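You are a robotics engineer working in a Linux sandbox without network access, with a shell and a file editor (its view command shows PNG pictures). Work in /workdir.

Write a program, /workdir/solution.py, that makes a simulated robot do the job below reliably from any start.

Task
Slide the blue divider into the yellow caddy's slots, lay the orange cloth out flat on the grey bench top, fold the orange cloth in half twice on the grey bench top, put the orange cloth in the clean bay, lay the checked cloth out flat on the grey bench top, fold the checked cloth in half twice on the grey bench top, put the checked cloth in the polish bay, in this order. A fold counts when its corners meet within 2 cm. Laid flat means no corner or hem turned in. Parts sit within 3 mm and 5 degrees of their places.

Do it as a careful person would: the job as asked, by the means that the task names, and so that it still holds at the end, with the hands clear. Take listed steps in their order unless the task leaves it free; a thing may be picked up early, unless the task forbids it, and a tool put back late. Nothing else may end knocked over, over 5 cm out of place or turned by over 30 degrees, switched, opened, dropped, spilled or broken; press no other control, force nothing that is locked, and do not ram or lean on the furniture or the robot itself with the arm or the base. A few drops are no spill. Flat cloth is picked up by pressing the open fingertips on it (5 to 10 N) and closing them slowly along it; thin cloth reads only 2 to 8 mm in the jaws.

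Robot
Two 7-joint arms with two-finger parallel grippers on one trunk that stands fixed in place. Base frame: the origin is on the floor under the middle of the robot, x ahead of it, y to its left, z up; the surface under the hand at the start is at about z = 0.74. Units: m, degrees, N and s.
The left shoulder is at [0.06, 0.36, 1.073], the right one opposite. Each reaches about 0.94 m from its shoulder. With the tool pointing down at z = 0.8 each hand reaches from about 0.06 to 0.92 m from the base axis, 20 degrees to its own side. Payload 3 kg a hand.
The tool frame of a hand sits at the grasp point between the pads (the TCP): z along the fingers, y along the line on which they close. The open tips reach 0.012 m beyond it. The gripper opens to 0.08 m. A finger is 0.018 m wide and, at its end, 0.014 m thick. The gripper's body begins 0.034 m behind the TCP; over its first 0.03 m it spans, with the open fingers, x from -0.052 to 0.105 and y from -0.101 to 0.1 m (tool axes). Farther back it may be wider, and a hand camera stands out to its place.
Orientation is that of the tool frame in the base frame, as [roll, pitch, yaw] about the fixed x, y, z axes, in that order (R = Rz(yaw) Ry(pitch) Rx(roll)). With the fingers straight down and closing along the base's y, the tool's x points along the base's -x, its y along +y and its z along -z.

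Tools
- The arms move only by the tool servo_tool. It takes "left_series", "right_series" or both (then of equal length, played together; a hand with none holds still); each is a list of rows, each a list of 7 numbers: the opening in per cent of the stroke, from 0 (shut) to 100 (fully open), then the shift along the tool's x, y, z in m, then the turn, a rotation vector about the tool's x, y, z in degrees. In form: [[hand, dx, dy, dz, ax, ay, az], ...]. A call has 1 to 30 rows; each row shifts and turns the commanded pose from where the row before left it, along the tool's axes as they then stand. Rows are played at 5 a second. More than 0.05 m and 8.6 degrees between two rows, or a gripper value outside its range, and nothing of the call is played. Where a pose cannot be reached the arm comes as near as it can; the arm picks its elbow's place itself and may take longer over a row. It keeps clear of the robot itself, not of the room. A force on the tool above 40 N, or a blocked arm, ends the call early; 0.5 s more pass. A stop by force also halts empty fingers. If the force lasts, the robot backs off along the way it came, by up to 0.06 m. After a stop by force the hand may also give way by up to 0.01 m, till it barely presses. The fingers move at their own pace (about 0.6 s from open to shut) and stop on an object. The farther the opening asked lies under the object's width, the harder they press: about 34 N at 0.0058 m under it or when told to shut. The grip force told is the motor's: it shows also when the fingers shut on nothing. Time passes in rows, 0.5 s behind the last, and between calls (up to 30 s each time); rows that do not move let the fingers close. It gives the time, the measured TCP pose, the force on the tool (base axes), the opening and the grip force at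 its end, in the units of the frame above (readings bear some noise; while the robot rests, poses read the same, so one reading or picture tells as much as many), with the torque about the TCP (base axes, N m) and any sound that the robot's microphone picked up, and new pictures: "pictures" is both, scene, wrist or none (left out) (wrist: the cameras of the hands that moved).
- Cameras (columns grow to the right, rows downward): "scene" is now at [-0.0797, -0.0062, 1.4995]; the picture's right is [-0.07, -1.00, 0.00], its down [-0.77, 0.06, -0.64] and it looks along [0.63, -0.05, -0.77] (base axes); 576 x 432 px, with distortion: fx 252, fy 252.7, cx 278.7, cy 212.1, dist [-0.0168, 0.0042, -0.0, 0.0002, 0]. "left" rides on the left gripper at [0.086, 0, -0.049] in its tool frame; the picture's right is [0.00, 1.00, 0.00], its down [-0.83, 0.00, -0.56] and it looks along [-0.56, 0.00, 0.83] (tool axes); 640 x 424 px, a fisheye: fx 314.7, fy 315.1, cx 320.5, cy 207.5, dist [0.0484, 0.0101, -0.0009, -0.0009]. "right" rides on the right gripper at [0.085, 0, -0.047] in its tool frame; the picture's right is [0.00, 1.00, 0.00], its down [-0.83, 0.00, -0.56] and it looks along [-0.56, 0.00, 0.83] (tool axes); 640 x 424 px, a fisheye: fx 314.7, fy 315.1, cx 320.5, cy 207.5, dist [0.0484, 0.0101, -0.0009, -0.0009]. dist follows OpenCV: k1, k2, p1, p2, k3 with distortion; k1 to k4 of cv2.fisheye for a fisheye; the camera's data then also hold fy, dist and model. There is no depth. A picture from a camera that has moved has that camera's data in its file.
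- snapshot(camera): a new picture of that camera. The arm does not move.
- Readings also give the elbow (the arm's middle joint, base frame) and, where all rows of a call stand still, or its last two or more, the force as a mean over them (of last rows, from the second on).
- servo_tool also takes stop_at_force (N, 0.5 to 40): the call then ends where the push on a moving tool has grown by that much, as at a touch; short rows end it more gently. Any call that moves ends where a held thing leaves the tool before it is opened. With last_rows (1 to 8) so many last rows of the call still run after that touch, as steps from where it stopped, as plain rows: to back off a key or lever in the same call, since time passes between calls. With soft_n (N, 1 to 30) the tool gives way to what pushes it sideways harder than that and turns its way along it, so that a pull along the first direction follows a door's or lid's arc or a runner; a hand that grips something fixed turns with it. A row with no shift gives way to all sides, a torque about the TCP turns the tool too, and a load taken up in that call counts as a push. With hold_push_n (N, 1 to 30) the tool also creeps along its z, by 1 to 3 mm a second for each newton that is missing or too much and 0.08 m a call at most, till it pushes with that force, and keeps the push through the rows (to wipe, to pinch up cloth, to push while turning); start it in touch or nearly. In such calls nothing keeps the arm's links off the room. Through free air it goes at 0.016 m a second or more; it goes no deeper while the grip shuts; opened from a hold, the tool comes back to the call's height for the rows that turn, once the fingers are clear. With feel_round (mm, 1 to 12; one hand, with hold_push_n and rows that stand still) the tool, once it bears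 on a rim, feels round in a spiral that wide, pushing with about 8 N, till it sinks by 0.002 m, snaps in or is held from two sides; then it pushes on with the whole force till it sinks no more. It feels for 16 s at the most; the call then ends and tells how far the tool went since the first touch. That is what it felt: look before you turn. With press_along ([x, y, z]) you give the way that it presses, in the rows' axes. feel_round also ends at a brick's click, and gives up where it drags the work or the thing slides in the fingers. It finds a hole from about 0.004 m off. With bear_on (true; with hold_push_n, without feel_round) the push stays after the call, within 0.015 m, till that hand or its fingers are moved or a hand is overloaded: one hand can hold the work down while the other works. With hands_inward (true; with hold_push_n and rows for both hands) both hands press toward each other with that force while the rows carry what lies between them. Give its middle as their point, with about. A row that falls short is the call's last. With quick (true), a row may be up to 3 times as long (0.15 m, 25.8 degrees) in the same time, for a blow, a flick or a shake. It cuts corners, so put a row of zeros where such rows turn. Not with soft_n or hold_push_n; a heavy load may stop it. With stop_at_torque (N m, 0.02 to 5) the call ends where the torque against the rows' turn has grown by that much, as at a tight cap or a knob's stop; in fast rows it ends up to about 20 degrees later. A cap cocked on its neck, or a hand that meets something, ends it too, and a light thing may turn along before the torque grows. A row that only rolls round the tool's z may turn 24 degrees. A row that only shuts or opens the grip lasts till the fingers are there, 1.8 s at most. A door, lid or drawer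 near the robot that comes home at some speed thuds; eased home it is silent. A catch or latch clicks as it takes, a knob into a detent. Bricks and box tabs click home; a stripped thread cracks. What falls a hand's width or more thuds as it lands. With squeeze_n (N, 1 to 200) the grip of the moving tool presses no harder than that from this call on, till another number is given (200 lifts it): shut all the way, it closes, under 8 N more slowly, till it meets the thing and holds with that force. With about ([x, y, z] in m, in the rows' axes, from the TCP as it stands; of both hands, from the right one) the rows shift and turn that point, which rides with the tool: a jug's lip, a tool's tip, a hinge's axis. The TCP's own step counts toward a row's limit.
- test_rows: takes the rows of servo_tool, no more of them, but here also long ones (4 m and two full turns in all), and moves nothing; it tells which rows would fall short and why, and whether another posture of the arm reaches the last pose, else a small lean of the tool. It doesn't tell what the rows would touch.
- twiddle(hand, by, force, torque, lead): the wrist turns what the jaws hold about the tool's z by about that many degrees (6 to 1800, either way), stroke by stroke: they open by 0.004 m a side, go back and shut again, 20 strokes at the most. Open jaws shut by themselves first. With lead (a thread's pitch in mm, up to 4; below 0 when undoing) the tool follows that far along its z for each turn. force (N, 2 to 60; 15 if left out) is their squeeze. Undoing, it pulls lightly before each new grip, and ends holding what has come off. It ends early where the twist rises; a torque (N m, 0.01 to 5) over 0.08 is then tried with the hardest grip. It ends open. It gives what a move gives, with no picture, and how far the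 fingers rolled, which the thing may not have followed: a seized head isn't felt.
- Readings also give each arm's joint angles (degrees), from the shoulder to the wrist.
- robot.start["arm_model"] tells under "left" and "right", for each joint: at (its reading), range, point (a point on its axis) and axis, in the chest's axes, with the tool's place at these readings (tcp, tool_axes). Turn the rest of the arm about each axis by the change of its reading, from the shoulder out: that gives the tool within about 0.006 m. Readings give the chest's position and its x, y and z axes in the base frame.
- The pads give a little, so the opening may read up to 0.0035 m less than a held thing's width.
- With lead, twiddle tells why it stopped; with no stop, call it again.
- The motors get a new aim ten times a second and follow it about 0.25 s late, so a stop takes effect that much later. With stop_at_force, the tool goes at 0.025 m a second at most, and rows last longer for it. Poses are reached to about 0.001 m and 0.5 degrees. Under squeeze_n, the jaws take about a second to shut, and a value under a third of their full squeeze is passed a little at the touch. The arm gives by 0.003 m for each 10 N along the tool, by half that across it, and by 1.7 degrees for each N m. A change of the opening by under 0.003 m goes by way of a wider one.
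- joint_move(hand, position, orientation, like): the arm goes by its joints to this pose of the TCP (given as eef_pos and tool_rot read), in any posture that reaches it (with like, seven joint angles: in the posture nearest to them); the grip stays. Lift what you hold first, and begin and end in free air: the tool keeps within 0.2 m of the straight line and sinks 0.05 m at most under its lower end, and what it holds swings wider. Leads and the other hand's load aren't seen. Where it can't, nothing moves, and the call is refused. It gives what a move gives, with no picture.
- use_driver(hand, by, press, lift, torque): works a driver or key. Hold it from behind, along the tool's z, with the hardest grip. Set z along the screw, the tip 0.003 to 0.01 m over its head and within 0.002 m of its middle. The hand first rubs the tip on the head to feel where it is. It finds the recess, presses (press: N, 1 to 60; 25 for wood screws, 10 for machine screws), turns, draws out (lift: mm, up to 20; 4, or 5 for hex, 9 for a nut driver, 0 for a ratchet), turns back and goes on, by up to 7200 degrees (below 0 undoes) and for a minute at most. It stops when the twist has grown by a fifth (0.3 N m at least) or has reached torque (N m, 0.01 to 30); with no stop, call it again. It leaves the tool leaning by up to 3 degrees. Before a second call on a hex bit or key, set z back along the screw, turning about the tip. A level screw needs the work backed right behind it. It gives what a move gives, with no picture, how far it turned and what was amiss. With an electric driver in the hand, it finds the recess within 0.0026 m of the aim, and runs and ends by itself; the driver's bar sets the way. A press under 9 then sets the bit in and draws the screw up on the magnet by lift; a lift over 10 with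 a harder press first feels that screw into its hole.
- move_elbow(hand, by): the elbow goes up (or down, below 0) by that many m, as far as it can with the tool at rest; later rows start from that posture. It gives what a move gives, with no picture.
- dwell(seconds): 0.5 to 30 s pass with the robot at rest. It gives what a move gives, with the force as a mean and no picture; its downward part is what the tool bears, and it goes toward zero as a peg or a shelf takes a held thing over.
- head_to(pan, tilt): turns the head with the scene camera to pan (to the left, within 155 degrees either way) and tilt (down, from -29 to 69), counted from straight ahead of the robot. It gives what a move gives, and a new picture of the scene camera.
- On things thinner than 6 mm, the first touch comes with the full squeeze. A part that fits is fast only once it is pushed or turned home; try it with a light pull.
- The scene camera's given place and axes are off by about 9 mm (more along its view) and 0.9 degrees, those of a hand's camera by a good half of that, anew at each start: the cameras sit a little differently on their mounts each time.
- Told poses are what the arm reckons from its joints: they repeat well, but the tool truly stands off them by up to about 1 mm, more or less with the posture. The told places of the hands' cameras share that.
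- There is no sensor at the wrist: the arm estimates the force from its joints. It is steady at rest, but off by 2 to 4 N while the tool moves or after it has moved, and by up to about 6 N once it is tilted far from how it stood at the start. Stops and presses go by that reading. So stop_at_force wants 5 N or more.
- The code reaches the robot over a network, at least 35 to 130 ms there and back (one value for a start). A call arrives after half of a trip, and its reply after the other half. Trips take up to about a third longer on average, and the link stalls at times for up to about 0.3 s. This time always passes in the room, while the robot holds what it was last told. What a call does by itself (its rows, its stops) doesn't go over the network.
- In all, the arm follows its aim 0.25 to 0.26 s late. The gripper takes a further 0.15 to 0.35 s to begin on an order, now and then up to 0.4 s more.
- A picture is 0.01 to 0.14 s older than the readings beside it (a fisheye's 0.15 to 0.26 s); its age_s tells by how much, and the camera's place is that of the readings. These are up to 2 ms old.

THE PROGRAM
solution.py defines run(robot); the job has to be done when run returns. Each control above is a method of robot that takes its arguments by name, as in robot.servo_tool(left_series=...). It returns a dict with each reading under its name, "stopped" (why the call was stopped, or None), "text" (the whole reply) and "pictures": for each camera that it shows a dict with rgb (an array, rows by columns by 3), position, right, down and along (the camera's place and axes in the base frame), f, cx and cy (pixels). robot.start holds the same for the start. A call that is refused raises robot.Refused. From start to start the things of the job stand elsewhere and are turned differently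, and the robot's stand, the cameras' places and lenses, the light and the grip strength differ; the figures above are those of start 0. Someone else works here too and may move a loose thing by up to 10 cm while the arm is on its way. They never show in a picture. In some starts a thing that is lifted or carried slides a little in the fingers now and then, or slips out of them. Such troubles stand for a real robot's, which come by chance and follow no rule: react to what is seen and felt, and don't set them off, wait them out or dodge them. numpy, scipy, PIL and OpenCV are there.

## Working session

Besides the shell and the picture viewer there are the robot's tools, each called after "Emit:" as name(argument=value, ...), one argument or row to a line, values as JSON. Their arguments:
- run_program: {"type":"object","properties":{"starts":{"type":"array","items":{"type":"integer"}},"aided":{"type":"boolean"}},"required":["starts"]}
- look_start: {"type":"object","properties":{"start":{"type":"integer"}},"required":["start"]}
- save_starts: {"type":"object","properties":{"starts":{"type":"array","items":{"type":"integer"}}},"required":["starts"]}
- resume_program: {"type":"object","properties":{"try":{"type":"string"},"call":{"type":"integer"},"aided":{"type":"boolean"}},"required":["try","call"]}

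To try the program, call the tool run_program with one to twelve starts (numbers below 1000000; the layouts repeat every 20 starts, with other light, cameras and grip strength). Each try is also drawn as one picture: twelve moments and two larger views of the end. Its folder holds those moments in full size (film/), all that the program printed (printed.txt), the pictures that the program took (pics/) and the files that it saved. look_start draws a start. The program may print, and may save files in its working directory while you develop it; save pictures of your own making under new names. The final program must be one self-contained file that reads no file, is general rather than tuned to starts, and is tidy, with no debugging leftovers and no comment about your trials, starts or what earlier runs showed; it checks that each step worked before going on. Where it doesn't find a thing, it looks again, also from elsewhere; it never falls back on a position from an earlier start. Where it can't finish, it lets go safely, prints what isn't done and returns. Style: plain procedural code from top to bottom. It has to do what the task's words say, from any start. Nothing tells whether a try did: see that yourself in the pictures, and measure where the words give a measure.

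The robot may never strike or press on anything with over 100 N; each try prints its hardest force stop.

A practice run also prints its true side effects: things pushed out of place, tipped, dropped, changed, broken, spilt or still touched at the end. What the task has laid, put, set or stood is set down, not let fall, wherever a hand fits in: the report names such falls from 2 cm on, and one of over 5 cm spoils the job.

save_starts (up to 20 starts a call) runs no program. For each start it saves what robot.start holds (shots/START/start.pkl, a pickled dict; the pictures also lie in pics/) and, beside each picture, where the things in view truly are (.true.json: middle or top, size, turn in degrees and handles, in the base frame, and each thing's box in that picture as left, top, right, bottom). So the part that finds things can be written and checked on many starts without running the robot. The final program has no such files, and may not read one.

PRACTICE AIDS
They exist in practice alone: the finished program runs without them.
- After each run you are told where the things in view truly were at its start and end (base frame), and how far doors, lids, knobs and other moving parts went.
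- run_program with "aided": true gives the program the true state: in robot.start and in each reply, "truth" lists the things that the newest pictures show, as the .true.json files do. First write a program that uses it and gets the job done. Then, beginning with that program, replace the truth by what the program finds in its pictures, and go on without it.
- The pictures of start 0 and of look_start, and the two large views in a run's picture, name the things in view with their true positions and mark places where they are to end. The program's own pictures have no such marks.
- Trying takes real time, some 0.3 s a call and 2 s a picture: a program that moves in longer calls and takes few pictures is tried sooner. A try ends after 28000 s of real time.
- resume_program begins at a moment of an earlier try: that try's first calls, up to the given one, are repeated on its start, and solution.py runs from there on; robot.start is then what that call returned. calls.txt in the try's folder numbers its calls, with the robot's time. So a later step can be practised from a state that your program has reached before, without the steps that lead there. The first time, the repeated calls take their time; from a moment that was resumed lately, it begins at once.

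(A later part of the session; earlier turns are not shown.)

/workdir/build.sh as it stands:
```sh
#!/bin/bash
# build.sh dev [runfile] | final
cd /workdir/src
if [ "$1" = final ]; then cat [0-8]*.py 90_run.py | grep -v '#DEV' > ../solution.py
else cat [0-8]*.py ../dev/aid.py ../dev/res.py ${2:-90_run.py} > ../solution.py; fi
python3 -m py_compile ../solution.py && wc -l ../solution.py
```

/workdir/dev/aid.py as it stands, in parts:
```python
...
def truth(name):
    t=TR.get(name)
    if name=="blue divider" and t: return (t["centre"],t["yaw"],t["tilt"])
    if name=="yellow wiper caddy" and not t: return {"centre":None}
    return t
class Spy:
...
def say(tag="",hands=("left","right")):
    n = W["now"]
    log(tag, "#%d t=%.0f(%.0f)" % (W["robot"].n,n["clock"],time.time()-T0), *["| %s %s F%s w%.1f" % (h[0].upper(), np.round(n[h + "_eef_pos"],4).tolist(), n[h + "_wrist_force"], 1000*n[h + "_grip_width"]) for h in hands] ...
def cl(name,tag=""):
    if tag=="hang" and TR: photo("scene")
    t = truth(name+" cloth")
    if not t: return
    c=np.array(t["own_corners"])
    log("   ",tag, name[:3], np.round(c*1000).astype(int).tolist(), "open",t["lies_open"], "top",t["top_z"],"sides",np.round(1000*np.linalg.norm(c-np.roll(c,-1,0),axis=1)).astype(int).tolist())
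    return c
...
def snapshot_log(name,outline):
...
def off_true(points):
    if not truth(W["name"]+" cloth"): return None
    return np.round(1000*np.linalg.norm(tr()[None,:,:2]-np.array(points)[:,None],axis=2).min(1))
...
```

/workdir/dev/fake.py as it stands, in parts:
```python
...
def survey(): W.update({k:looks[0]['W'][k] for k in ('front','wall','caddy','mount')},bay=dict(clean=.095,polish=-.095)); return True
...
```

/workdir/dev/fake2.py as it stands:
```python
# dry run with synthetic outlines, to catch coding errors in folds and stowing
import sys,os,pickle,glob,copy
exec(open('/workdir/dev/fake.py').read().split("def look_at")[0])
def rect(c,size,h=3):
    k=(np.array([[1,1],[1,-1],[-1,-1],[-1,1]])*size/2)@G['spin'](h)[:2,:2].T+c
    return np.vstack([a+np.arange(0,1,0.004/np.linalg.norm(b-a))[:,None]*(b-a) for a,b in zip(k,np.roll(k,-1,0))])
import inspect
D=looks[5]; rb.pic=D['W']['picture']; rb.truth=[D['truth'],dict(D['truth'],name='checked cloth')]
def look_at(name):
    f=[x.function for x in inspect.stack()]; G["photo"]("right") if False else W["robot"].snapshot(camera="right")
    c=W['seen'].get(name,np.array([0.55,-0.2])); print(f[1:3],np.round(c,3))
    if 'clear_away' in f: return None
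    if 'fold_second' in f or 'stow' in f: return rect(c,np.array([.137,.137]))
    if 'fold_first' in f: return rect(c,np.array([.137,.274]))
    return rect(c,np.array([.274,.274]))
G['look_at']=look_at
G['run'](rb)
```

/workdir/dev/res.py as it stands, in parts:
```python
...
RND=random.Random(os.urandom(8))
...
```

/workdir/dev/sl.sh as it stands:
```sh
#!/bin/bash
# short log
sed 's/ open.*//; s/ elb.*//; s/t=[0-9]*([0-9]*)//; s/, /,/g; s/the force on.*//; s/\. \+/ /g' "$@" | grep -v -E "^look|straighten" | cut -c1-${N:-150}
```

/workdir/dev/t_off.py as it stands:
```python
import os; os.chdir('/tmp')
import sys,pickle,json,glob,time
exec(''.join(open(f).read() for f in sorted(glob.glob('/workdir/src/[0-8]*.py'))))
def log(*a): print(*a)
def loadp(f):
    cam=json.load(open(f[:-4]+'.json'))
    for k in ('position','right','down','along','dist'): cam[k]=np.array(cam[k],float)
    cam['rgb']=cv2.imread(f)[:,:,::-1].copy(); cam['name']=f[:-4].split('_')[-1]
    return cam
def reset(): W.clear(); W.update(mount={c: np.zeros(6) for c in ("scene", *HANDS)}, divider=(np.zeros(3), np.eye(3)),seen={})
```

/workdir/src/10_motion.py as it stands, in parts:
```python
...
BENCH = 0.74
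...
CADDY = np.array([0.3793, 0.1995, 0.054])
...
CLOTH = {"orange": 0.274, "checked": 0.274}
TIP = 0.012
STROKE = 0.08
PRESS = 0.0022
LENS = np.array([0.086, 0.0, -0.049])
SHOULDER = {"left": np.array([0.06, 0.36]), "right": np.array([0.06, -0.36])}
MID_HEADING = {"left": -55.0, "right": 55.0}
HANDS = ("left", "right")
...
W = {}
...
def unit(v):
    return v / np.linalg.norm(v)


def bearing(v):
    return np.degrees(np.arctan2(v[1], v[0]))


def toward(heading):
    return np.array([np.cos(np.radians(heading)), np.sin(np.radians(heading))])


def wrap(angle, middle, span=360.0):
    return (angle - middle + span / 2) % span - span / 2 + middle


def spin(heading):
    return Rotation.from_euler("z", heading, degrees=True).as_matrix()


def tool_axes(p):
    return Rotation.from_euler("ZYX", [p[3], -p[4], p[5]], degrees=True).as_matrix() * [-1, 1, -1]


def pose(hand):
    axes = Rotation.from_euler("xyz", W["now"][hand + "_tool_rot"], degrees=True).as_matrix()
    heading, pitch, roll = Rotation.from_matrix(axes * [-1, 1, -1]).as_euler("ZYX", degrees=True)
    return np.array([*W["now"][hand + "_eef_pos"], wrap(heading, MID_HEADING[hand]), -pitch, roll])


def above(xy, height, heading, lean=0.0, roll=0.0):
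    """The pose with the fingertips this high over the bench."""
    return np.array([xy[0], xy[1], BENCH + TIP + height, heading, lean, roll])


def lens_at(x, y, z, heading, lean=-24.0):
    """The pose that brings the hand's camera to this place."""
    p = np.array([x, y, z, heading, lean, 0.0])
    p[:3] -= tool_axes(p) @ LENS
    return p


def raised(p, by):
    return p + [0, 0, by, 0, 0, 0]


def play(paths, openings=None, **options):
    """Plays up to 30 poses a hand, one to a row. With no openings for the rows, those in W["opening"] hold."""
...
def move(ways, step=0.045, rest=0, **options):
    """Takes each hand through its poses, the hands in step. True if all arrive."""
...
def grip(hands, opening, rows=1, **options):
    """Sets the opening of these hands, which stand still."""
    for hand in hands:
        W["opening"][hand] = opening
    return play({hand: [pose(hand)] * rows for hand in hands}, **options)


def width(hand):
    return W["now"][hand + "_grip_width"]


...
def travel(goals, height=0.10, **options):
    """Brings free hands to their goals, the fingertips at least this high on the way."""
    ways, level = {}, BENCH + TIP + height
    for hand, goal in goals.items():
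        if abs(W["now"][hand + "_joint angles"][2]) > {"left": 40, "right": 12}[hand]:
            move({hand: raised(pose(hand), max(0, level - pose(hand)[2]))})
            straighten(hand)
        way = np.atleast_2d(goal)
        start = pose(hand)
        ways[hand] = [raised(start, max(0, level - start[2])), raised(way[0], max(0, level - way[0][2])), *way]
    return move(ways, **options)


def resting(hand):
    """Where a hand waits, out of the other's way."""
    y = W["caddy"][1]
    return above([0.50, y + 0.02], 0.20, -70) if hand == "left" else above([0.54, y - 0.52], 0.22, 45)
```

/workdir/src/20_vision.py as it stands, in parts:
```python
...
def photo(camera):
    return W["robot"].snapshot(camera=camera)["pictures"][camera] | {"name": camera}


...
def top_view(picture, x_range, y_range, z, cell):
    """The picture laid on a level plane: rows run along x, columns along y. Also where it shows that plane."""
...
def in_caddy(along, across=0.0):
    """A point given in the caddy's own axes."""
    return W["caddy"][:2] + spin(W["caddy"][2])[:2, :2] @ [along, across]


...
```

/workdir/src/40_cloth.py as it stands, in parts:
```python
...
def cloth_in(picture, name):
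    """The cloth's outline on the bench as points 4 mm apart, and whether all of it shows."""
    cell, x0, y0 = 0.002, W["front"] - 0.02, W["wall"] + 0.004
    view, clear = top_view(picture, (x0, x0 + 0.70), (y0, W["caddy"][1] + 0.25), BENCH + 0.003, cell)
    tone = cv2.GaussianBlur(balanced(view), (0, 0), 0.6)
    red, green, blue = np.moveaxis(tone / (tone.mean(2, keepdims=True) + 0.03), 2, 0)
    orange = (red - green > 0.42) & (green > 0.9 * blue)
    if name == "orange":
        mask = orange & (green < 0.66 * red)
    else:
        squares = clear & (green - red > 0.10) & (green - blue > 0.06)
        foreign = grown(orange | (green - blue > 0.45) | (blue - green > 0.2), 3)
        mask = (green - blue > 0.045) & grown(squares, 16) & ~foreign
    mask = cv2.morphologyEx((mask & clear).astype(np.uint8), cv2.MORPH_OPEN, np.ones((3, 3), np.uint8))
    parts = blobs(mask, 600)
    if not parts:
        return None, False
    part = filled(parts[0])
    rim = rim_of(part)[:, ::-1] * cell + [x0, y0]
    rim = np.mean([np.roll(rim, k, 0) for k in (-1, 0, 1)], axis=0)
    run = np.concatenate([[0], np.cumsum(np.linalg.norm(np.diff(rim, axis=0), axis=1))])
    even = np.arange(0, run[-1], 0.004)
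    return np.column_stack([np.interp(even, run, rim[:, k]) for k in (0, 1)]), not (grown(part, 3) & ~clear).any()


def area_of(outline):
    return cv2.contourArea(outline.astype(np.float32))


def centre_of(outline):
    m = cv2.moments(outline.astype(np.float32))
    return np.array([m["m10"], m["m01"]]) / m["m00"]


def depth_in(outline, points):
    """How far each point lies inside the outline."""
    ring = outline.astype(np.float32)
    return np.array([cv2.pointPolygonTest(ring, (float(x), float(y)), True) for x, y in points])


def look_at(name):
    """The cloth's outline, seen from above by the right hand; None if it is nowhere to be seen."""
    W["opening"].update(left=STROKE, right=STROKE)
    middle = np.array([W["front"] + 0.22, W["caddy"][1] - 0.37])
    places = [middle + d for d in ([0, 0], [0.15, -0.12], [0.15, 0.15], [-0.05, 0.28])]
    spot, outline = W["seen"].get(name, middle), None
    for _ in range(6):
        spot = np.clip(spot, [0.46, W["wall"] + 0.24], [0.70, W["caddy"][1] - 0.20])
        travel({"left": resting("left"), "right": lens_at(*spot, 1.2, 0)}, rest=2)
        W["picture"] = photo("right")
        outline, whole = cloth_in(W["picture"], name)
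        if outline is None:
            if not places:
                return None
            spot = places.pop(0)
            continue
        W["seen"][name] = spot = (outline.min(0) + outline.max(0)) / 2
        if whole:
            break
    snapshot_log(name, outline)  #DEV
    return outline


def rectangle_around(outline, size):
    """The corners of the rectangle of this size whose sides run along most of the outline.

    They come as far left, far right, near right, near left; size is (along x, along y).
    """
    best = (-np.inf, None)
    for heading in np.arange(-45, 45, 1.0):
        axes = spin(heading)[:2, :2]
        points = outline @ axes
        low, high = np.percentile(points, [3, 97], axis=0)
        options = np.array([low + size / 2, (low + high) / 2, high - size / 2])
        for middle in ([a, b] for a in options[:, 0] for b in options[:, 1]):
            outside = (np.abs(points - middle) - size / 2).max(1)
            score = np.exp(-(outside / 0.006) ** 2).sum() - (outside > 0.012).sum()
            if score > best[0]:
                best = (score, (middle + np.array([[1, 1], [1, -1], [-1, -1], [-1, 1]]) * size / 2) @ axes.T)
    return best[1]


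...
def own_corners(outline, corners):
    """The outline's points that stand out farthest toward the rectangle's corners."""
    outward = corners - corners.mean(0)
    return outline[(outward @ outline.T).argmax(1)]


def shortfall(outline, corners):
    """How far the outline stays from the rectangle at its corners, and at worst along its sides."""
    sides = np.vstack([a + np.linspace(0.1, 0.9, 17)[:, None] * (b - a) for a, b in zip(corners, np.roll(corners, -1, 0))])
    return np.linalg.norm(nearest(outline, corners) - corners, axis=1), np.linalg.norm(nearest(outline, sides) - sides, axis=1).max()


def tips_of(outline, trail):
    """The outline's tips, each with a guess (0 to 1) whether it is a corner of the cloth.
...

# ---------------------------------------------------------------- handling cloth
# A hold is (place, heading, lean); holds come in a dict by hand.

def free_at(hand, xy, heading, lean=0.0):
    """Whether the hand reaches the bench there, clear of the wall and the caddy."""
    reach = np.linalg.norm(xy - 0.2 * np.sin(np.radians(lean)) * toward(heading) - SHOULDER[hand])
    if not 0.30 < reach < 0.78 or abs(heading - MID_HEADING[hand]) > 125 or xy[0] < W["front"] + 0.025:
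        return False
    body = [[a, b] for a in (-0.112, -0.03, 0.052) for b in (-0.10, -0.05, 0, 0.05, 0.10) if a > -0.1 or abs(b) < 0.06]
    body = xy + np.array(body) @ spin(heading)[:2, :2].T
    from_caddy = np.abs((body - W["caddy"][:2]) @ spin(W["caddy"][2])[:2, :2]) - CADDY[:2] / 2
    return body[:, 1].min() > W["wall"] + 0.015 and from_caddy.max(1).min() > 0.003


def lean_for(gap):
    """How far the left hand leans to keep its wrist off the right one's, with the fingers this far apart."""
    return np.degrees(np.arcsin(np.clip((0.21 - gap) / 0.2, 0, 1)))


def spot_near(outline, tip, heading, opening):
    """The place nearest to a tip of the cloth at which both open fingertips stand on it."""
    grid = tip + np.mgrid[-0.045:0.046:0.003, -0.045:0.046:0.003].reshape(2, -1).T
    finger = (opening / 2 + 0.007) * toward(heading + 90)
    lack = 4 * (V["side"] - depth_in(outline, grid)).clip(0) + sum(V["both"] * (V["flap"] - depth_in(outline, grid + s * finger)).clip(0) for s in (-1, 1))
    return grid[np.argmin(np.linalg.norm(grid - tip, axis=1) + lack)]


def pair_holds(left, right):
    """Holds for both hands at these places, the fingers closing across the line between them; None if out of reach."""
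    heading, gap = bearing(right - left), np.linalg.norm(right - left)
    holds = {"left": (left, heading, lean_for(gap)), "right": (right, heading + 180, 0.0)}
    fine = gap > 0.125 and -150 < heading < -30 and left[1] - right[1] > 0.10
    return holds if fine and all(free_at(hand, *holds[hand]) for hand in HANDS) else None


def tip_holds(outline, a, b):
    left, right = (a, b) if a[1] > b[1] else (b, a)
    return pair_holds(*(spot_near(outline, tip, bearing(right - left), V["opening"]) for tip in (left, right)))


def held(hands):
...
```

```bash
cd /workdir; cp src/40_cloth.py dev/old2_40_cloth.py; python3 - <<'E'
p='/workdir/src/40_cloth.py'; s=open(p).read()
a=s.index('def look_at('); b=s.index('def rectangle_around(')
s=s[:a]+'''def look_at(name):
    """The cloth's outline, seen from above by the right hand; None if it is nowhere to be seen."""
    W["opening"].update(left=STROKE, right=STROKE)
    middle = np.array([W["front"] + 0.22, W["caddy"][1] - 0.37])
    places = [middle + d for d in ([0, 0], [0.15, -0.25], [0.15, 0.15], [-0.05, 0.28])]
    spot, outline = W["seen"].get(name, middle), None
    for _ in range(6):
        spot = np.clip(spot, [0.46, W["wall"] + 0.16], [0.66, W["caddy"][1] - 0.25])
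        travel({"left": resting("left"), "right": lens_at(*spot, 1.21, 90)}, rest=2)
        W["picture"] = photo("right")
        outline, whole = cloth_in(W["picture"], name)
        if outline is None:
            if not places:
                return None
            spot = places.pop(0)
            continue
        W["seen"][name] = spot = (outline.min(0) + outline.max(0)) / 2
        if whole:
            break
    snapshot_log(name, outline)  #DEV
    return outline


'''+s[b:]
s=s.replace('cell, x0, y0 = 0.002, W["front"] - 0.02, W["wall"] + 0.004\n    view, clear = top_view(picture, (x0, x0 + 0.70)','cell, x0, y0 = 0.002, W["front"] - 0.06, W["wall"] + 0.004\n    view, clear = top_view(picture, (x0, x0 + 0.74)')
a=s.index('# ---------------------------------------------------------------- handling cloth')
s=s[:a]+'''# ---------------------------------------------------------------- handling cloth
# A hold is (place, heading, lean); holds come in a dict by hand.

def free_at(hand, xy, heading, lean=0.0):
    """Whether the hand reaches the bench there, clear of the wall and the caddy."""
    reach = np.linalg.norm(xy - 0.2 * np.sin(np.radians(lean)) * toward(heading) - SHOULDER[hand])
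    if not 0.30 < reach < 0.81 or abs(heading - MID_HEADING[hand]) > 125 or xy[0] < W["front"] + 0.02:
        return False
    body = [[a, b] for a in (-0.112, -0.03, 0.052) for b in (-0.10, -0.05, 0, 0.05, 0.10) if a > -0.1 or abs(b) < 0.06]
    body = xy + np.array(body) @ spin(heading)[:2, :2].T
    from_caddy = np.abs((body - W["caddy"][:2]) @ spin(W["caddy"][2])[:2, :2]) - CADDY[:2] / 2
    return body[:, 1].min() > W["wall"] + 0.015 and from_caddy.max(1).min() > 0.003


def lean_for(gap):
    """How far the left hand leans to keep its wrist off the right one's, with the fingers this far apart."""
    return np.degrees(np.arcsin(np.clip((0.21 - gap) / 0.2, 0, 1)))


def spot_near(outline, tip, heading, fingers):
    """The place on the cloth nearest to one of its tips; with fingers, both open fingertips stand on the cloth there."""
    grid = tip + np.mgrid[-0.045:0.046:0.003, -0.045:0.046:0.003].reshape(2, -1).T
    finger = (PINCH / 2 + 0.007) * toward(heading + 90)
    lack = 4 * (0.014 - depth_in(outline, grid)).clip(0)
    for side in (-1, 1):
        lack += fingers * (0.004 - depth_in(outline, grid + side * finger)).clip(0)
    return grid[np.argmin(np.linalg.norm(grid - tip, axis=1) + lack)]


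def pair_holds(left, right):
    """Holds for both hands at these places, the fingers closing across the line between them; None if out of reach."""
    heading, gap = bearing(right - left), np.linalg.norm(right - left)
    holds = {"left": (left, heading, lean_for(gap)), "right": (right, heading + 180, 0.0)}
    fine = gap > 0.13 and -165 < heading < -20 and left[1] - right[1] > 0.07
    return holds if fine and all(free_at(hand, *holds[hand]) for hand in HANDS) else None


def tip_holds(outline, a, b, fingers):
    left, right = (a, b) if a[1] > b[1] else (b, a)
    return pair_holds(*(spot_near(outline, tip, bearing(right - left), fingers) for tip in (left, right)))


def held(hands):
    return all(0.0012 < width(hand) < 0.02 for hand in hands)


def touch(holds, opening):
    """Sets the open fingertips on the cloth."""
    for hand in holds:
        W["opening"][hand] = opening
    ways = {hand: [above(xy, height, *turn) for height in (0.07, 0.025)] for hand, (xy, *turn) in holds.items()}
    if not travel({hand: ways.get(hand, resting(hand)) for hand in HANDS}, height=0.07):
        return False
    move({hand: [above(xy, height, *turn) for height in (0.009, 0.004, 0.001)] for hand, (xy, *turn) in holds.items()}, step=0.009, rest=1)
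    say("touch", holds)  #DEV
    return True


def pinch(holds, opening):
    """Presses the open fingertips on the cloth and closes them along it. True if each hand has some."""
    if not touch(holds, opening):
        return False
    play({hand: [raised(pose(hand), -PRESS)] * 4 for hand in holds}, [opening, opening, 0, 0], squeeze_n=30)
    say("pinch", holds)  #DEV
    if not held(holds):
        let_go(holds)
    return held(holds)


def let_go(hands, opening=0.035):
    grip(hands, opening)
    move({hand: raised(pose(hand), 0.05) for hand in hands}, step=0.025)


def slide(holds, shift):
    """Draws the cloth along the bench under the pressing fingertips."""
    if touch(holds, 0.02):
        down = {hand: raised(pose(hand), -0.7 * PRESS) for hand in holds}
        move({hand: [p, p, p + [*shift, 0, 0, 0, 0]] for hand, p in down.items()}, step=0.02, rest=1)
        say("slid", holds)  #DEV
        move({hand: raised(pose(hand), 0.03) for hand in holds}, step=0.015)


def abreast(gap):
    """Holds for both hands side by side, counted from the left one."""
    return {"left": (np.zeros(2), -90.0, lean_for(gap)), "right": (np.array([0, -gap]), 90.0, 0.0)}


def carry(holds, course, step=0.045, **options):
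    """Takes the holds through a course of (x, y, height, tilt); with tilt the fingers point toward the robot."""
    ways = {hand: [above(offset + [x, y], height, heading, lean, -tilt * toward(heading + 90)[0]) for x, y, height, tilt in course]
            for hand, (offset, heading, lean) in holds.items()}
    return move(ways, step=step, **options) and held(holds)


def hoist(hands, height):
    return move({hand: raised(pose(hand), height) for hand in hands}, step=0.025) and held(hands)


def set_down(hands):
    """Brings whatever the hands still hold back over the bench, lowers it and lets go."""
    if any(held([hand]) for hand in hands):
        inward = max(0.0, W["front"] + 0.25 - min(pose(hand)[0] for hand in hands))
        upright = {hand: pose(hand) * [1, 1, 1, 1, 1, 0] + [inward, 0, 0.02, 0, 0, 0] for hand in hands}
        move({hand: [p, above(p[:2], 0.03, *p[3:])] for hand, p in upright.items()}, step=0.03)
    let_go(hands)


def draw_in(holds, y, length, end):
    """Lets the held cloth down before the bench's edge and draws it in over that edge, which smooths it."""
    out, tilt = W["front"] - 0.035, 45 * ("right" in holds)
    low = 0.045 + 0.1 * np.sin(np.radians(holds["left"][2]))
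    fine = carry(holds, [(out, y, length, tilt), (out, y, low, tilt)], rest=1)
    say("out", holds)  #DEV
    if V["pics"]: cl(W["name"], "hang")  #DEV
    if fine and carry(holds, [(max(out + 0.1, end - 0.06), y, low - 0.015, 0), (end, y, low - 0.035, 0)], step=0.025):
        say("laid", holds)  #DEV
        let_go(holds, 0.03)
        return True
    set_down(holds)
    return False


def lane():
    """The y along which the left hand lays cloth down, clear of the caddy."""
    return W["caddy"][1] - 0.255


def stretch(holds):
    """Pinches the cloth with both hands, lifts it and draws it taut. Gives the gap between the hands."""
    if not pinch(holds, PINCH):
        return None
    gap = np.linalg.norm(holds["left"][0] - holds["right"][0])
    if hoist(HANDS, 0.08) and carry(abreast(gap), [(0.58, lane(), 0.27, 0)], step=0.035):
        move({"right": above([0.58, lane() - max(gap, 0.35)], 0.27, 90)}, step=0.004, stop_at_force=6)
        say("taut %.3f" % (lane() - pose("right")[1]))  #DEV
        if held(HANDS):
            return lane() - pose("right")[1] - 0.004
    set_down(HANDS)
    return None


def spread(name, holds):
    """Opens the cloth between both hands and lays it down away from the robot. Gives the direction in which it trails."""
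    gap = stretch(holds)
    if gap and draw_in(abreast(gap), lane(), 0.25, 0.68):
        W["seen"][name] = np.array([0.57, lane() - gap / 2])
        return np.array([-1.0, 0.0])
    return None


def smooth(name, holds):
    """Lays the cloth down toward the robot by its near hem, and lets that hem fall open over the bench's edge."""
    gap = stretch(holds)
    if gap:
        edge, y = W["front"] + V["edge"], lane()
        course = [(0.80, y, 0.27, -35), (0.79, y, 0.25, -35), (0.63, y, 0.20, -15), (edge + 0.09, y, 0.06, 25), (edge, y, 0.04, 45)]
        if gap > 0.2 and carry(abreast(gap), course[:2], rest=1) and carry(abreast(gap), course[2:], step=0.03):
            say("at edge")  #DEV
            grip(HANDS, 0.035)
            move({hand: pose(hand) + [0.06, 0, 0.08, 0, 0, 0] for hand in HANDS}, step=0.03)
            carry(abreast(gap), [(edge + 0.22, y, 0.14, 0)])
        else:
            draw_in(abreast(gap), y, 0.25, 0.68)
        W["seen"][name] = np.array([edge + 0.1, y - gap / 2])


def draw_out(name, outline, tips):
    """Lets the cloth hang from one of its tips and draws it out on the bench. Gives the direction in which it trails."""
    centre = centre_of(outline)
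    for tip in [*tips, centre]:
        across = bearing(centre - tip)
        for heading in sorted((wrap(across + turn, 55) for turn in (0, 180, 90, -90)), key=lambda h: abs(h - 60)):
            spot = spot_near(outline, tip, heading, 1)
            if free_at("right", spot, heading):
                log("draw", np.round(spot, 3), round(heading))  #DEV
                start, end = W["wall"] + 0.13, lane() - 0.01
                holds = {"right": (np.zeros(2), 90.0, 0.0)}
                course = [(0.50 + 0.08 * t, start + t * (end - start), height, 0) for t, height in ((0, 0.33), (0.4, 0.25), (0.8, 0.12), (1, 0.012))]
                if pinch({"right": (spot, heading, 0.0)}, PINCH + 0.01):
                    fine = hoist(holds, 0.22) and carry(holds, course[:1], rest=1) and carry(holds, course[1:], step=0.035)
                    (let_go if fine else set_down)(holds)
                    W["seen"][name] = pose("right")[:2] - [0.03, 0.13]
                return np.array([0.0, -1.0])
    return None


def clear_away(name):
    """Moves this cloth to the far right, out of the space in which the other one is folded."""
    goal = np.array([0.77, W["wall"] + 0.10])
    for _ in range(3):
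        outline = look_at(name)
        if outline is None or not ((outline[:, 0] < 0.78) & (outline[:, 1] > W["wall"] + 0.25)).any():
            return
        spot = np.clip(centre_of(outline), [0, W["wall"] + 0.125], [0.81, 1])
        if pinch({"right": (spot, 0.0, 0.0)}, 0.06):
            move({"right": [above(spot, 0.19, 0), above(goal, 0.19, -80), above(goal, 0.035, -80)]})
            let_go(["right"])
            W["seen"][name] = goal


def best_holds(outline, side, trail, doubt):
    """Holds at the two tips that are most likely the ends of one hem; with doubt, chance has a part in the choice."""
    tips, pairs = tips_of(outline, trail), []
    for i, (a, likely_a) in enumerate(tips):
        for b, likely_b in tips[:i]:
            apart, beside = np.linalg.norm(a - b), (outline - a) @ toward(bearing(b - a) + 90)
            score = likely_a + likely_b + 5 * min(apart, side) - 15 * max(0, apart - side - 0.015) - 12 * min(beside.max(), -beside.min())
            pairs.append((score + doubt * W["chance"].normal(), a, b))
    for score, a, b in sorted(pairs, key=lambda pair: -pair[0])[:12]:
        holds = tip_holds(outline, a, b, V["fingers"]) if score > 0.4 else None
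        if holds:
            log("pair score %.2f" % score, np.round(a, 3), np.round(b, 3), "off true", off_true([a, b]))  #DEV
            return holds
    return None


def crease_holds(corners):
    """Holds for both hands at the middles of the left and the right hem, a little toward the half that will lie on top."""
    left, right = (corners[0] + corners[3]) / 2, (corners[1] + corners[2]) / 2
    inward, back = 0.018 * unit(right - left), V["bias1"] * unit(corners[3] - corners[0])
    return pair_holds(left + inward + back, right - inward + back)


def lay_flat(name):
    """Spreads the cloth until it lies flat where both hands can fold it. Gives its corners."""
    side, trail, best, stalled = CLOTH[name], None, 0.0, 0
    for turn in range(V["rounds"] + 1):
        outline = look_at(name)
        if outline is None:
            return None
        corners = rectangle_around(outline, np.full(2, side))
        at_corners, at_sides = shortfall(outline, corners)
        share, tips = area_of(outline) / side ** 2, own_corners(outline, corners)
        log("state", name, turn, "share %.2f" % share, "corners", np.round(at_corners * 1000), "sides %.0f" % (at_sides * 1000), "true", off_true(corners), "open", truth(name + " cloth")["lies_open"])  #DEV
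        if share > 0.65 and outline[:, 0].min() < W["front"] + 0.005:
            holds = tip_holds(outline, tips[0], tips[1], 0)
            if holds:
                log("slide")  #DEV
                shift = np.array([max(W["front"] + 0.05, 0.39) + side - tips[:2, 0].mean(), 0])
                slide(holds, shift)
                W["seen"][name] = W["seen"][name] + shift
                continue
        if at_corners.max() < V["flat"] and at_sides < 0.011 and share > 0.94 and crease_holds(corners):
            return corners
        if turn == V["rounds"] or late():  #DEV
            return corners if share > 0.88 and crease_holds(corners) else None  #DEV
        stalled = 0 if share > best + 0.03 else stalled + 1
        best = max(best, share)
        vary(share)  #DEV
        holds = tip_holds(outline, tips[3], tips[2], V["fingers2"]) if share > 0.72 and stalled % 3 < 2 else None
        if holds and np.linalg.norm(tips[3] - tips[2]) > side - 0.05:
            log("hem")  #DEV
            smooth(name, holds)
            trail = None
            continue
        holds = best_holds(outline, side, trail, 0.2 * stalled) if stalled < 4 or share > 0.72 else None
        if holds:
            trail = spread(name, holds)
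        else:
            tips = sorted(tips_of(outline, trail), key=lambda tip: -tip[1] + 0.3 * W["chance"].normal())
            trail, best, stalled = draw_out(name, outline, [tip for tip, _ in tips]), 0.0, 0
    return None


def folded(name, size):
    """The corners of the cloth if it lies as a rectangle of this size."""
    outline = look_at(name)
    if outline is None:
        return None
    corners = rectangle_around(outline, size)
    at_corners, at_sides = shortfall(outline, corners)
    log("FOLDED", np.round(size, 2), "corners", np.round(at_corners * 1000), "sides %.0f" % (at_sides * 1000), "rect", np.round(cv2.minAreaRect(outline.astype(np.float32))[1], 3), "PAIRS", pairs(name))  #DEV
    W["outline"] = outline
    return corners if at_corners.max() < 0.025 and depth_in(corners, outline).min() > -0.025 else None


def fold_first(name, corners):
    """Lifts the flat cloth along its middle, so that it hangs in two halves, and lays it down. Gives its corners."""
    side, holds = CLOTH[name], crease_holds(corners)
    if not pinch(holds, 0.05):
        return None
    photo("left"); cl(name, "gathered")  #DEV
    gap, end = np.linalg.norm(holds["left"][0] - holds["right"][0]), max(W["front"] + 0.17, 0.45)
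    if not hoist(HANDS, side / 2):
        set_down(HANDS)
    elif draw_in(abreast(gap), lane(), side / 2, end):
        W["seen"][name] = np.array([end - 0.05, lane() - gap / 2])
        return folded(name, np.array([side / 2, side]))
    return None


def fold_second(name, corners):
    """Lifts the halved cloth across its middle and lays it down, its open end by the bench's edge. Gives its corners."""
    side, way = CLOTH[name], unit(corners[0] - corners[1])
    middle = corners.mean(0) - V["bias2"] * way + V["hems"] * unit(corners[3] - corners[0])
    if not pinch({"left": (middle, bearing(way) - 90, 0.0)}, V["op2"]):
        return None
    photo("left"); cl(name, "gathered")  #DEV
    y = W["caddy"][1] - 0.27
    if not hoist(["left"], side / 2):
        set_down(["left"])
    elif draw_in({"left": (np.zeros(2), -90.0, 0.0)}, y, side / 2, W["front"] + 0.155 - V["op2"] / 2):
        W["seen"][name] = np.array([W["front"] + 0.08, y])
        return folded(name, np.full(2, side / 2))
    return None


def clasp(xy, heading):
    """Draws the cloth's end past the bench's edge with one fingertip, then closes the other on it from below."""
    tilt = V["tilt"]

    def tip_at(x, height, opening):
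        p = np.array([x, xy[1], BENCH + height, heading, 0, tilt])
        p[:3] -= tool_axes(p) @ [0, opening / 2, TIP]
        return p

    W["opening"]["left"], edge = STROKE, W["front"] - 0.001
    fine = travel({"left": [tip_at(xy[0], 0.08, STROKE), tip_at(xy[0], 0.02, STROKE)], "right": resting("right")})
    say("over", ["left"])  #DEV
    fine = fine and move({"left": [tip_at(xy[0], 0.008, STROKE), *[tip_at(xy[0], V["pz"], STROKE)] * 2, tip_at(edge, V["pz"], STROKE)]}, step=0.006, rest=1)
    say("drawn", ["left"]); photo("left"); cl(W["name"], "drawn")  #DEV
    if fine:
        openings = np.linspace(STROKE, 0, 17)
        play({"left": [tip_at(edge, 0.005 + 0.004 * (opening < 0.03), max(opening, 0.004)) for opening in [*openings, 0, 0]]}, [*openings, 0, 0], squeeze_n=200)
        say("clasped", ["left"]); photo("left"); cl(W["name"], "clasped")  #DEV
    return fine and held(["left"])


def stow(name, bay, corners):
    """Takes the folded cloth by its open end and lays it into its bay."""
    along, length = W["bay"][bay], CLOTH[name] / 2 - V["deep"]
    near = W["outline"][W["outline"][:, 0] < corners[2:, 0].mean() + 0.03]
    y = corners[2:, 1].mean() + V["aside"]
    x = near[np.abs(near[:, 1] - y) < 0.02, 0].min()
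    log("end at", round(x - W["front"], 3))  #DEV
    if x > W["front"] + 0.03 or not clasp(np.array([x + V["deep"], y]), -90.0):
        return False
    heading, sense = W["caddy"][2] - 180 * (along > 0), 1 if along > 0 else -1
    along += sense * V["aside"]
    fine = move({"left": [raised(pose("left"), 0.05), above(pose("left")[:2] + [0.1, 0], length + 0.07, -90)]}, step=0.03)
    fine = fine and move({"left": above(in_caddy(along, -0.09), length + 0.07, heading)}, rest=2)
    say("over bay", ["left"]); cl(name, "hang")  #DEV
    course = [(-0.075, length + 0.015), (-0.02, 0.72 * length), (0.02, 0.42 * length), (V["across"], V["low"])]
    move({"left": [above(in_caddy(along, across), height, heading) for across, height in course]}, step=0.015)
    say("in bay", ["left"]); photo("left"); cl(name, "down")  #DEV
    grip(["left"], 0.03)
    move({"left": raised(pose("left"), 0.10)}, step=0.02)
    W["opening"]["left"] = STROKE
    travel({"left": lens_at(*in_caddy(along), 1.08, -90)}, rest=2)
    photo("left"); cl(name, "stowed"); log("STOWED", pairs(name))  #DEV
    return True
'''
open(p,'w').write(s)
p='/workdir/src/10_motion.py'; s=open(p).read()
s=s.replace('PRESS = 0.0022\n','PRESS = 0.0022\nPINCH = 0.04\n').replace('{"left": 40, "right": 12}','{"left": 45, "right": 18}')
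s=s.replace('return above([0.50, y + 0.02], 0.20, -70) if hand == "left" else above([0.54, y - 0.52], 0.22, 45)','return above([0.52, y - 0.04], 0.16, -90) if hand == "left" else above([0.60, y - 0.56], 0.20, 80)')
open(p,'w').write(s)
E
cat > dev/x11.py <<'E'
V = dict(pics=False, rounds=14, flat=0.012, edge=0.012, fingers=1.25, fingers2=1.25, bias1=0.003)
def pick(**k):
    c={a:RND.choice(b) for a,b in k.items()}; V.update(c); log("VARIANT",c)
def late(): return W["now"]["clock"]>V["until"]
def vary(share):
    if share>0.72: pick(edge=[0.004,0.02],fingers2=[0,1.25])
    else: pick(fingers=[0,1.25])
def run(robot):
    robot=Spy(robot)
    W.update(robot=robot, now=robot.start, opening=dict.fromkeys(HANDS, STROKE), seen={}, chance=np.random.default_rng(1),
             mount={camera: np.zeros(6) for camera in ("scene", *HANDS)}, divider=(np.zeros(3), np.eye(3)))
    survey()
    W["name"]="checked"; clear_away("checked")
    for name,bay,until in (("orange","clean",290),):
        W["name"]=name; V.update(until=until)
        corners=lay_flat(name)
        V.update(pics=True)
        pick(bias2=[0.006],hems=[0,0.018],op2=[0.06,0.07],tilt=[35,45],pz=[0.002],deep=[0.025],aside=[0.0,0.025],across=[0.04],low=[0.016,0.03])
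        if corners is not None: corners=fold_first(name,corners)
        if corners is not None: corners=fold_second(name,corners)
        if corners is not None: stow(name,bay,corners)
    say("end")
E
./build.sh dev ../dev/x11.py
python3 - <<'E'
s=open('/workdir/dev/fake2.py').read()
s=s.replace("    return rect(c,np.array([.274,.274]))","    N[0]+=1\n    return [rect(c,np.array([.15,.12])),rect(c,np.array([.15,.26])),rect(c,np.array([.24,.274])),rect(np.array([W['front']+.09,c[1]]),np.array([.25,.274])),rect(c,np.array([.274,.274]))][min(N[0]-1,4)]").replace("import inspect","import inspect; N=[0]")
open('/workdir/dev/fake2.py','w').write(s)
E
python3 dev/fake2.py 2>&1 | tail -12; N=130 dev/sl.sh /tmp/log.txt | grep -v ora; python3 - <<'E'
exec(open('/workdir/dev/t_off.py').read())
print(tool_axes(np.array([0,0,0,-90,0,45.])).round(2)); print(tool_axes(np.array([0,0,0,90,0,45.])).round(2))
E
```

```text
1158 ../solution.py
['clear_away', 'run'] [ 0.55 -0.2 ]
['lay_flat', 'run'] [ 0.55 -0.2 ]
['lay_flat', 'run'] [ 0.55  -0.195]
['lay_flat', 'run'] [ 0.57  -0.228]
['lay_flat', 'run'] [ 0.416 -0.228]
['lay_flat', 'run'] [ 0.569 -0.228]
['folded', 'fold_first'] [ 0.416 -0.174]
['folded', 'fold_second'] [ 0.376 -0.07 ]
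VARIANT {'fingers': 1.25}
draw [ 0.604 -0.16 ] 42
touch #4  | R [0.6038,-0.1602,0.753] F[0.0,0.0,0.0] w50.0
pinch #5  | R [0.6038,-0.1602,0.7508] F[0.0,0.0,0.0] w3.0
VARIANT {'fingers': 1.25}
pair score 2.75 [ 0.468 -0.069] [ 0.482 -0.328] off true [103 108.]
touch #13  | L [0.4983,-0.0838,0.753] F[0.0,0.0,0.0] w40.0 | R [0.5119,-0.3104,0.753] F[0.0,0.0,0.0] w40.0
pinch #14  | L [0.4983,-0.0838,0.7508] F[0.0,0.0,0.0] w3.0 | R [0.5119,-0.3104,0.7508] F[0.0,0.0,0.0] w3.0
taut 0.350 #18  | L [0.58,-0.0547,1.022] F[0.0,0.0,0.0] w3.0 | R [0.58,-0.4047,1.022] F[0.0,0.0,0.0] w3.0
out #19  | L [0.2607,-0.0547,0.797] F[0.0,0.0,0.0] w3.0 | R [0.2607,-0.4007,0.797] F[0.0,0.0,0.0] w3.0
laid #20  | L [0.68,-0.0547,0.762] F[0.0,0.0,0.0] w3.0 | R [0.68,-0.4007,0.762] F[0.0,0.0,0.0] w3.0
VARIANT {'edge': 0.02,'fingers2': 1.25}
hem
touch #25  | L [0.473,-0.1122,0.753] F[0.0,0.0,0.0] w40.0 | R [0.4873,-0.3528,0.753] F[0.0,0.0,0.0] w40.0
pinch #26  | L [0.473,-0.1122,0.7508] F[0.0,0.0,0.0] w3.0 | R [0.4873,-0.3528,0.7508] F[0.0,0.0,0.0] w3.0
taut 0.350 #29  | L [0.58,-0.0547,1.022] F[0.0,0.0,0.0] w3.0 | R [0.58,-0.4047,1.022] F[0.0,0.0,0.0] w3.0
at edge #31  | L [0.3157,-0.0547,0.792] F[0.0,0.0,0.0] w3.0 | R [0.3157,-0.4007,0.792] F[0.0,0.0,0.0] w3.0
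slide
touch #37  | L [0.4884,-0.0993,0.753] F[0.0,0.0,0.0] w20.0 | R [0.5027,-0.343,0.753] F[0.0,0.0,0.0] w20.0
slid #38  | L [0.6418,-0.0993,0.7515] F[0.0,0.0,0.0] w20.0 | R [0.6562,-0.343,0.7515] F[0.0,0.0,0.0] w20.0
VARIANT {'bias2': 0.006,'hems': 0.018,'op2': 0.06,'tilt': 45,'pz': 0.002,'deep': 0.025,'aside': 0.0,'across': 0.04,'low': 0.03}
touch #42  | L [0.5599,-0.109,0.753] F[0.0,0.0,0.0] w50.0 | R [0.5724,-0.3467,0.753] F[0.0,0.0,0.0] w50.0
pinch #43  | L [0.5599,-0.109,0.7508] F[0.0,0.0,0.0] w3.0 | R [0.5724,-0.3467,0.7508] F[0.0,0.0,0.0] w3.0
out #46  | L [0.2607,-0.0547,0.797] F[0.0,0.0,0.0] w3.0 | R [0.2607,-0.2927,0.797] F[0.0,0.0,0.0] w3.0
laid #48  | L [0.4657,-0.0547,0.762] F[0.0,0.0,0.0] w3.0 | R [0.4657,-0.2927,0.762] F[0.0,0.0,0.0] w3.0
FOLDED [0.14 0.27] corners [0 0 0 0.] sides 2 rect [0.137 0.274] PAIRS [244 252 261 267 352 371.]
touch #53  | L [0.398,-0.1806,0.753] F[0.0,0.0,0.0] w60.0
pinch #54  | L [0.398,-0.1806,0.7508] F[0.0,0.0,0.0] w3.0
out #57  | L [0.2607,-0.0697,0.797] F[0.0,0.0,0.0] w3.0
laid #59  | L [0.4207,-0.0697,0.762] F[0.0,0.0,0.0] w3.0
FOLDED [0.14 0.14] corners [0 0 0 0.] sides 2 rect [0.137 0.137] PAIRS [244 252 261 267 352 371.]
end at 0.011
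over #63  | L [0.2945,-0.0733,0.7402] F[0.0,0.0,0.0] w80.0
drawn #64  | L [0.2579,-0.0733,0.7222] F[0.0,0.0,0.0] w80.0
clasped #66  | L [0.2848,-0.0733,0.7561] F[0.0,0.0,0.0] w3.0
over bay #69  | L [0.6197,0.1101,0.934] F[0.0,0.0,0.0] w3.0
in bay #71  | L [0.6199,0.2401,0.782] F[0.0,0.0,0.0] w3.0
STOWED [244 252 261 267 352 371.]
end #76  | L [0.6199,0.1415,1.0003] F[0.0,0.0,0.0] w80.0 | R [0.6,-0.3597,0.952] F[0.0,0.0,0.0] w30.0
[[-0.    0.71  0.71]
 [ 1.    0.    0.  ]
 [-0.    0.71 -0.71]]
[[-0.   -0.71 -0.71]
 [-1.    0.    0.  ]
 [-0.    0.71 -0.71]]
```

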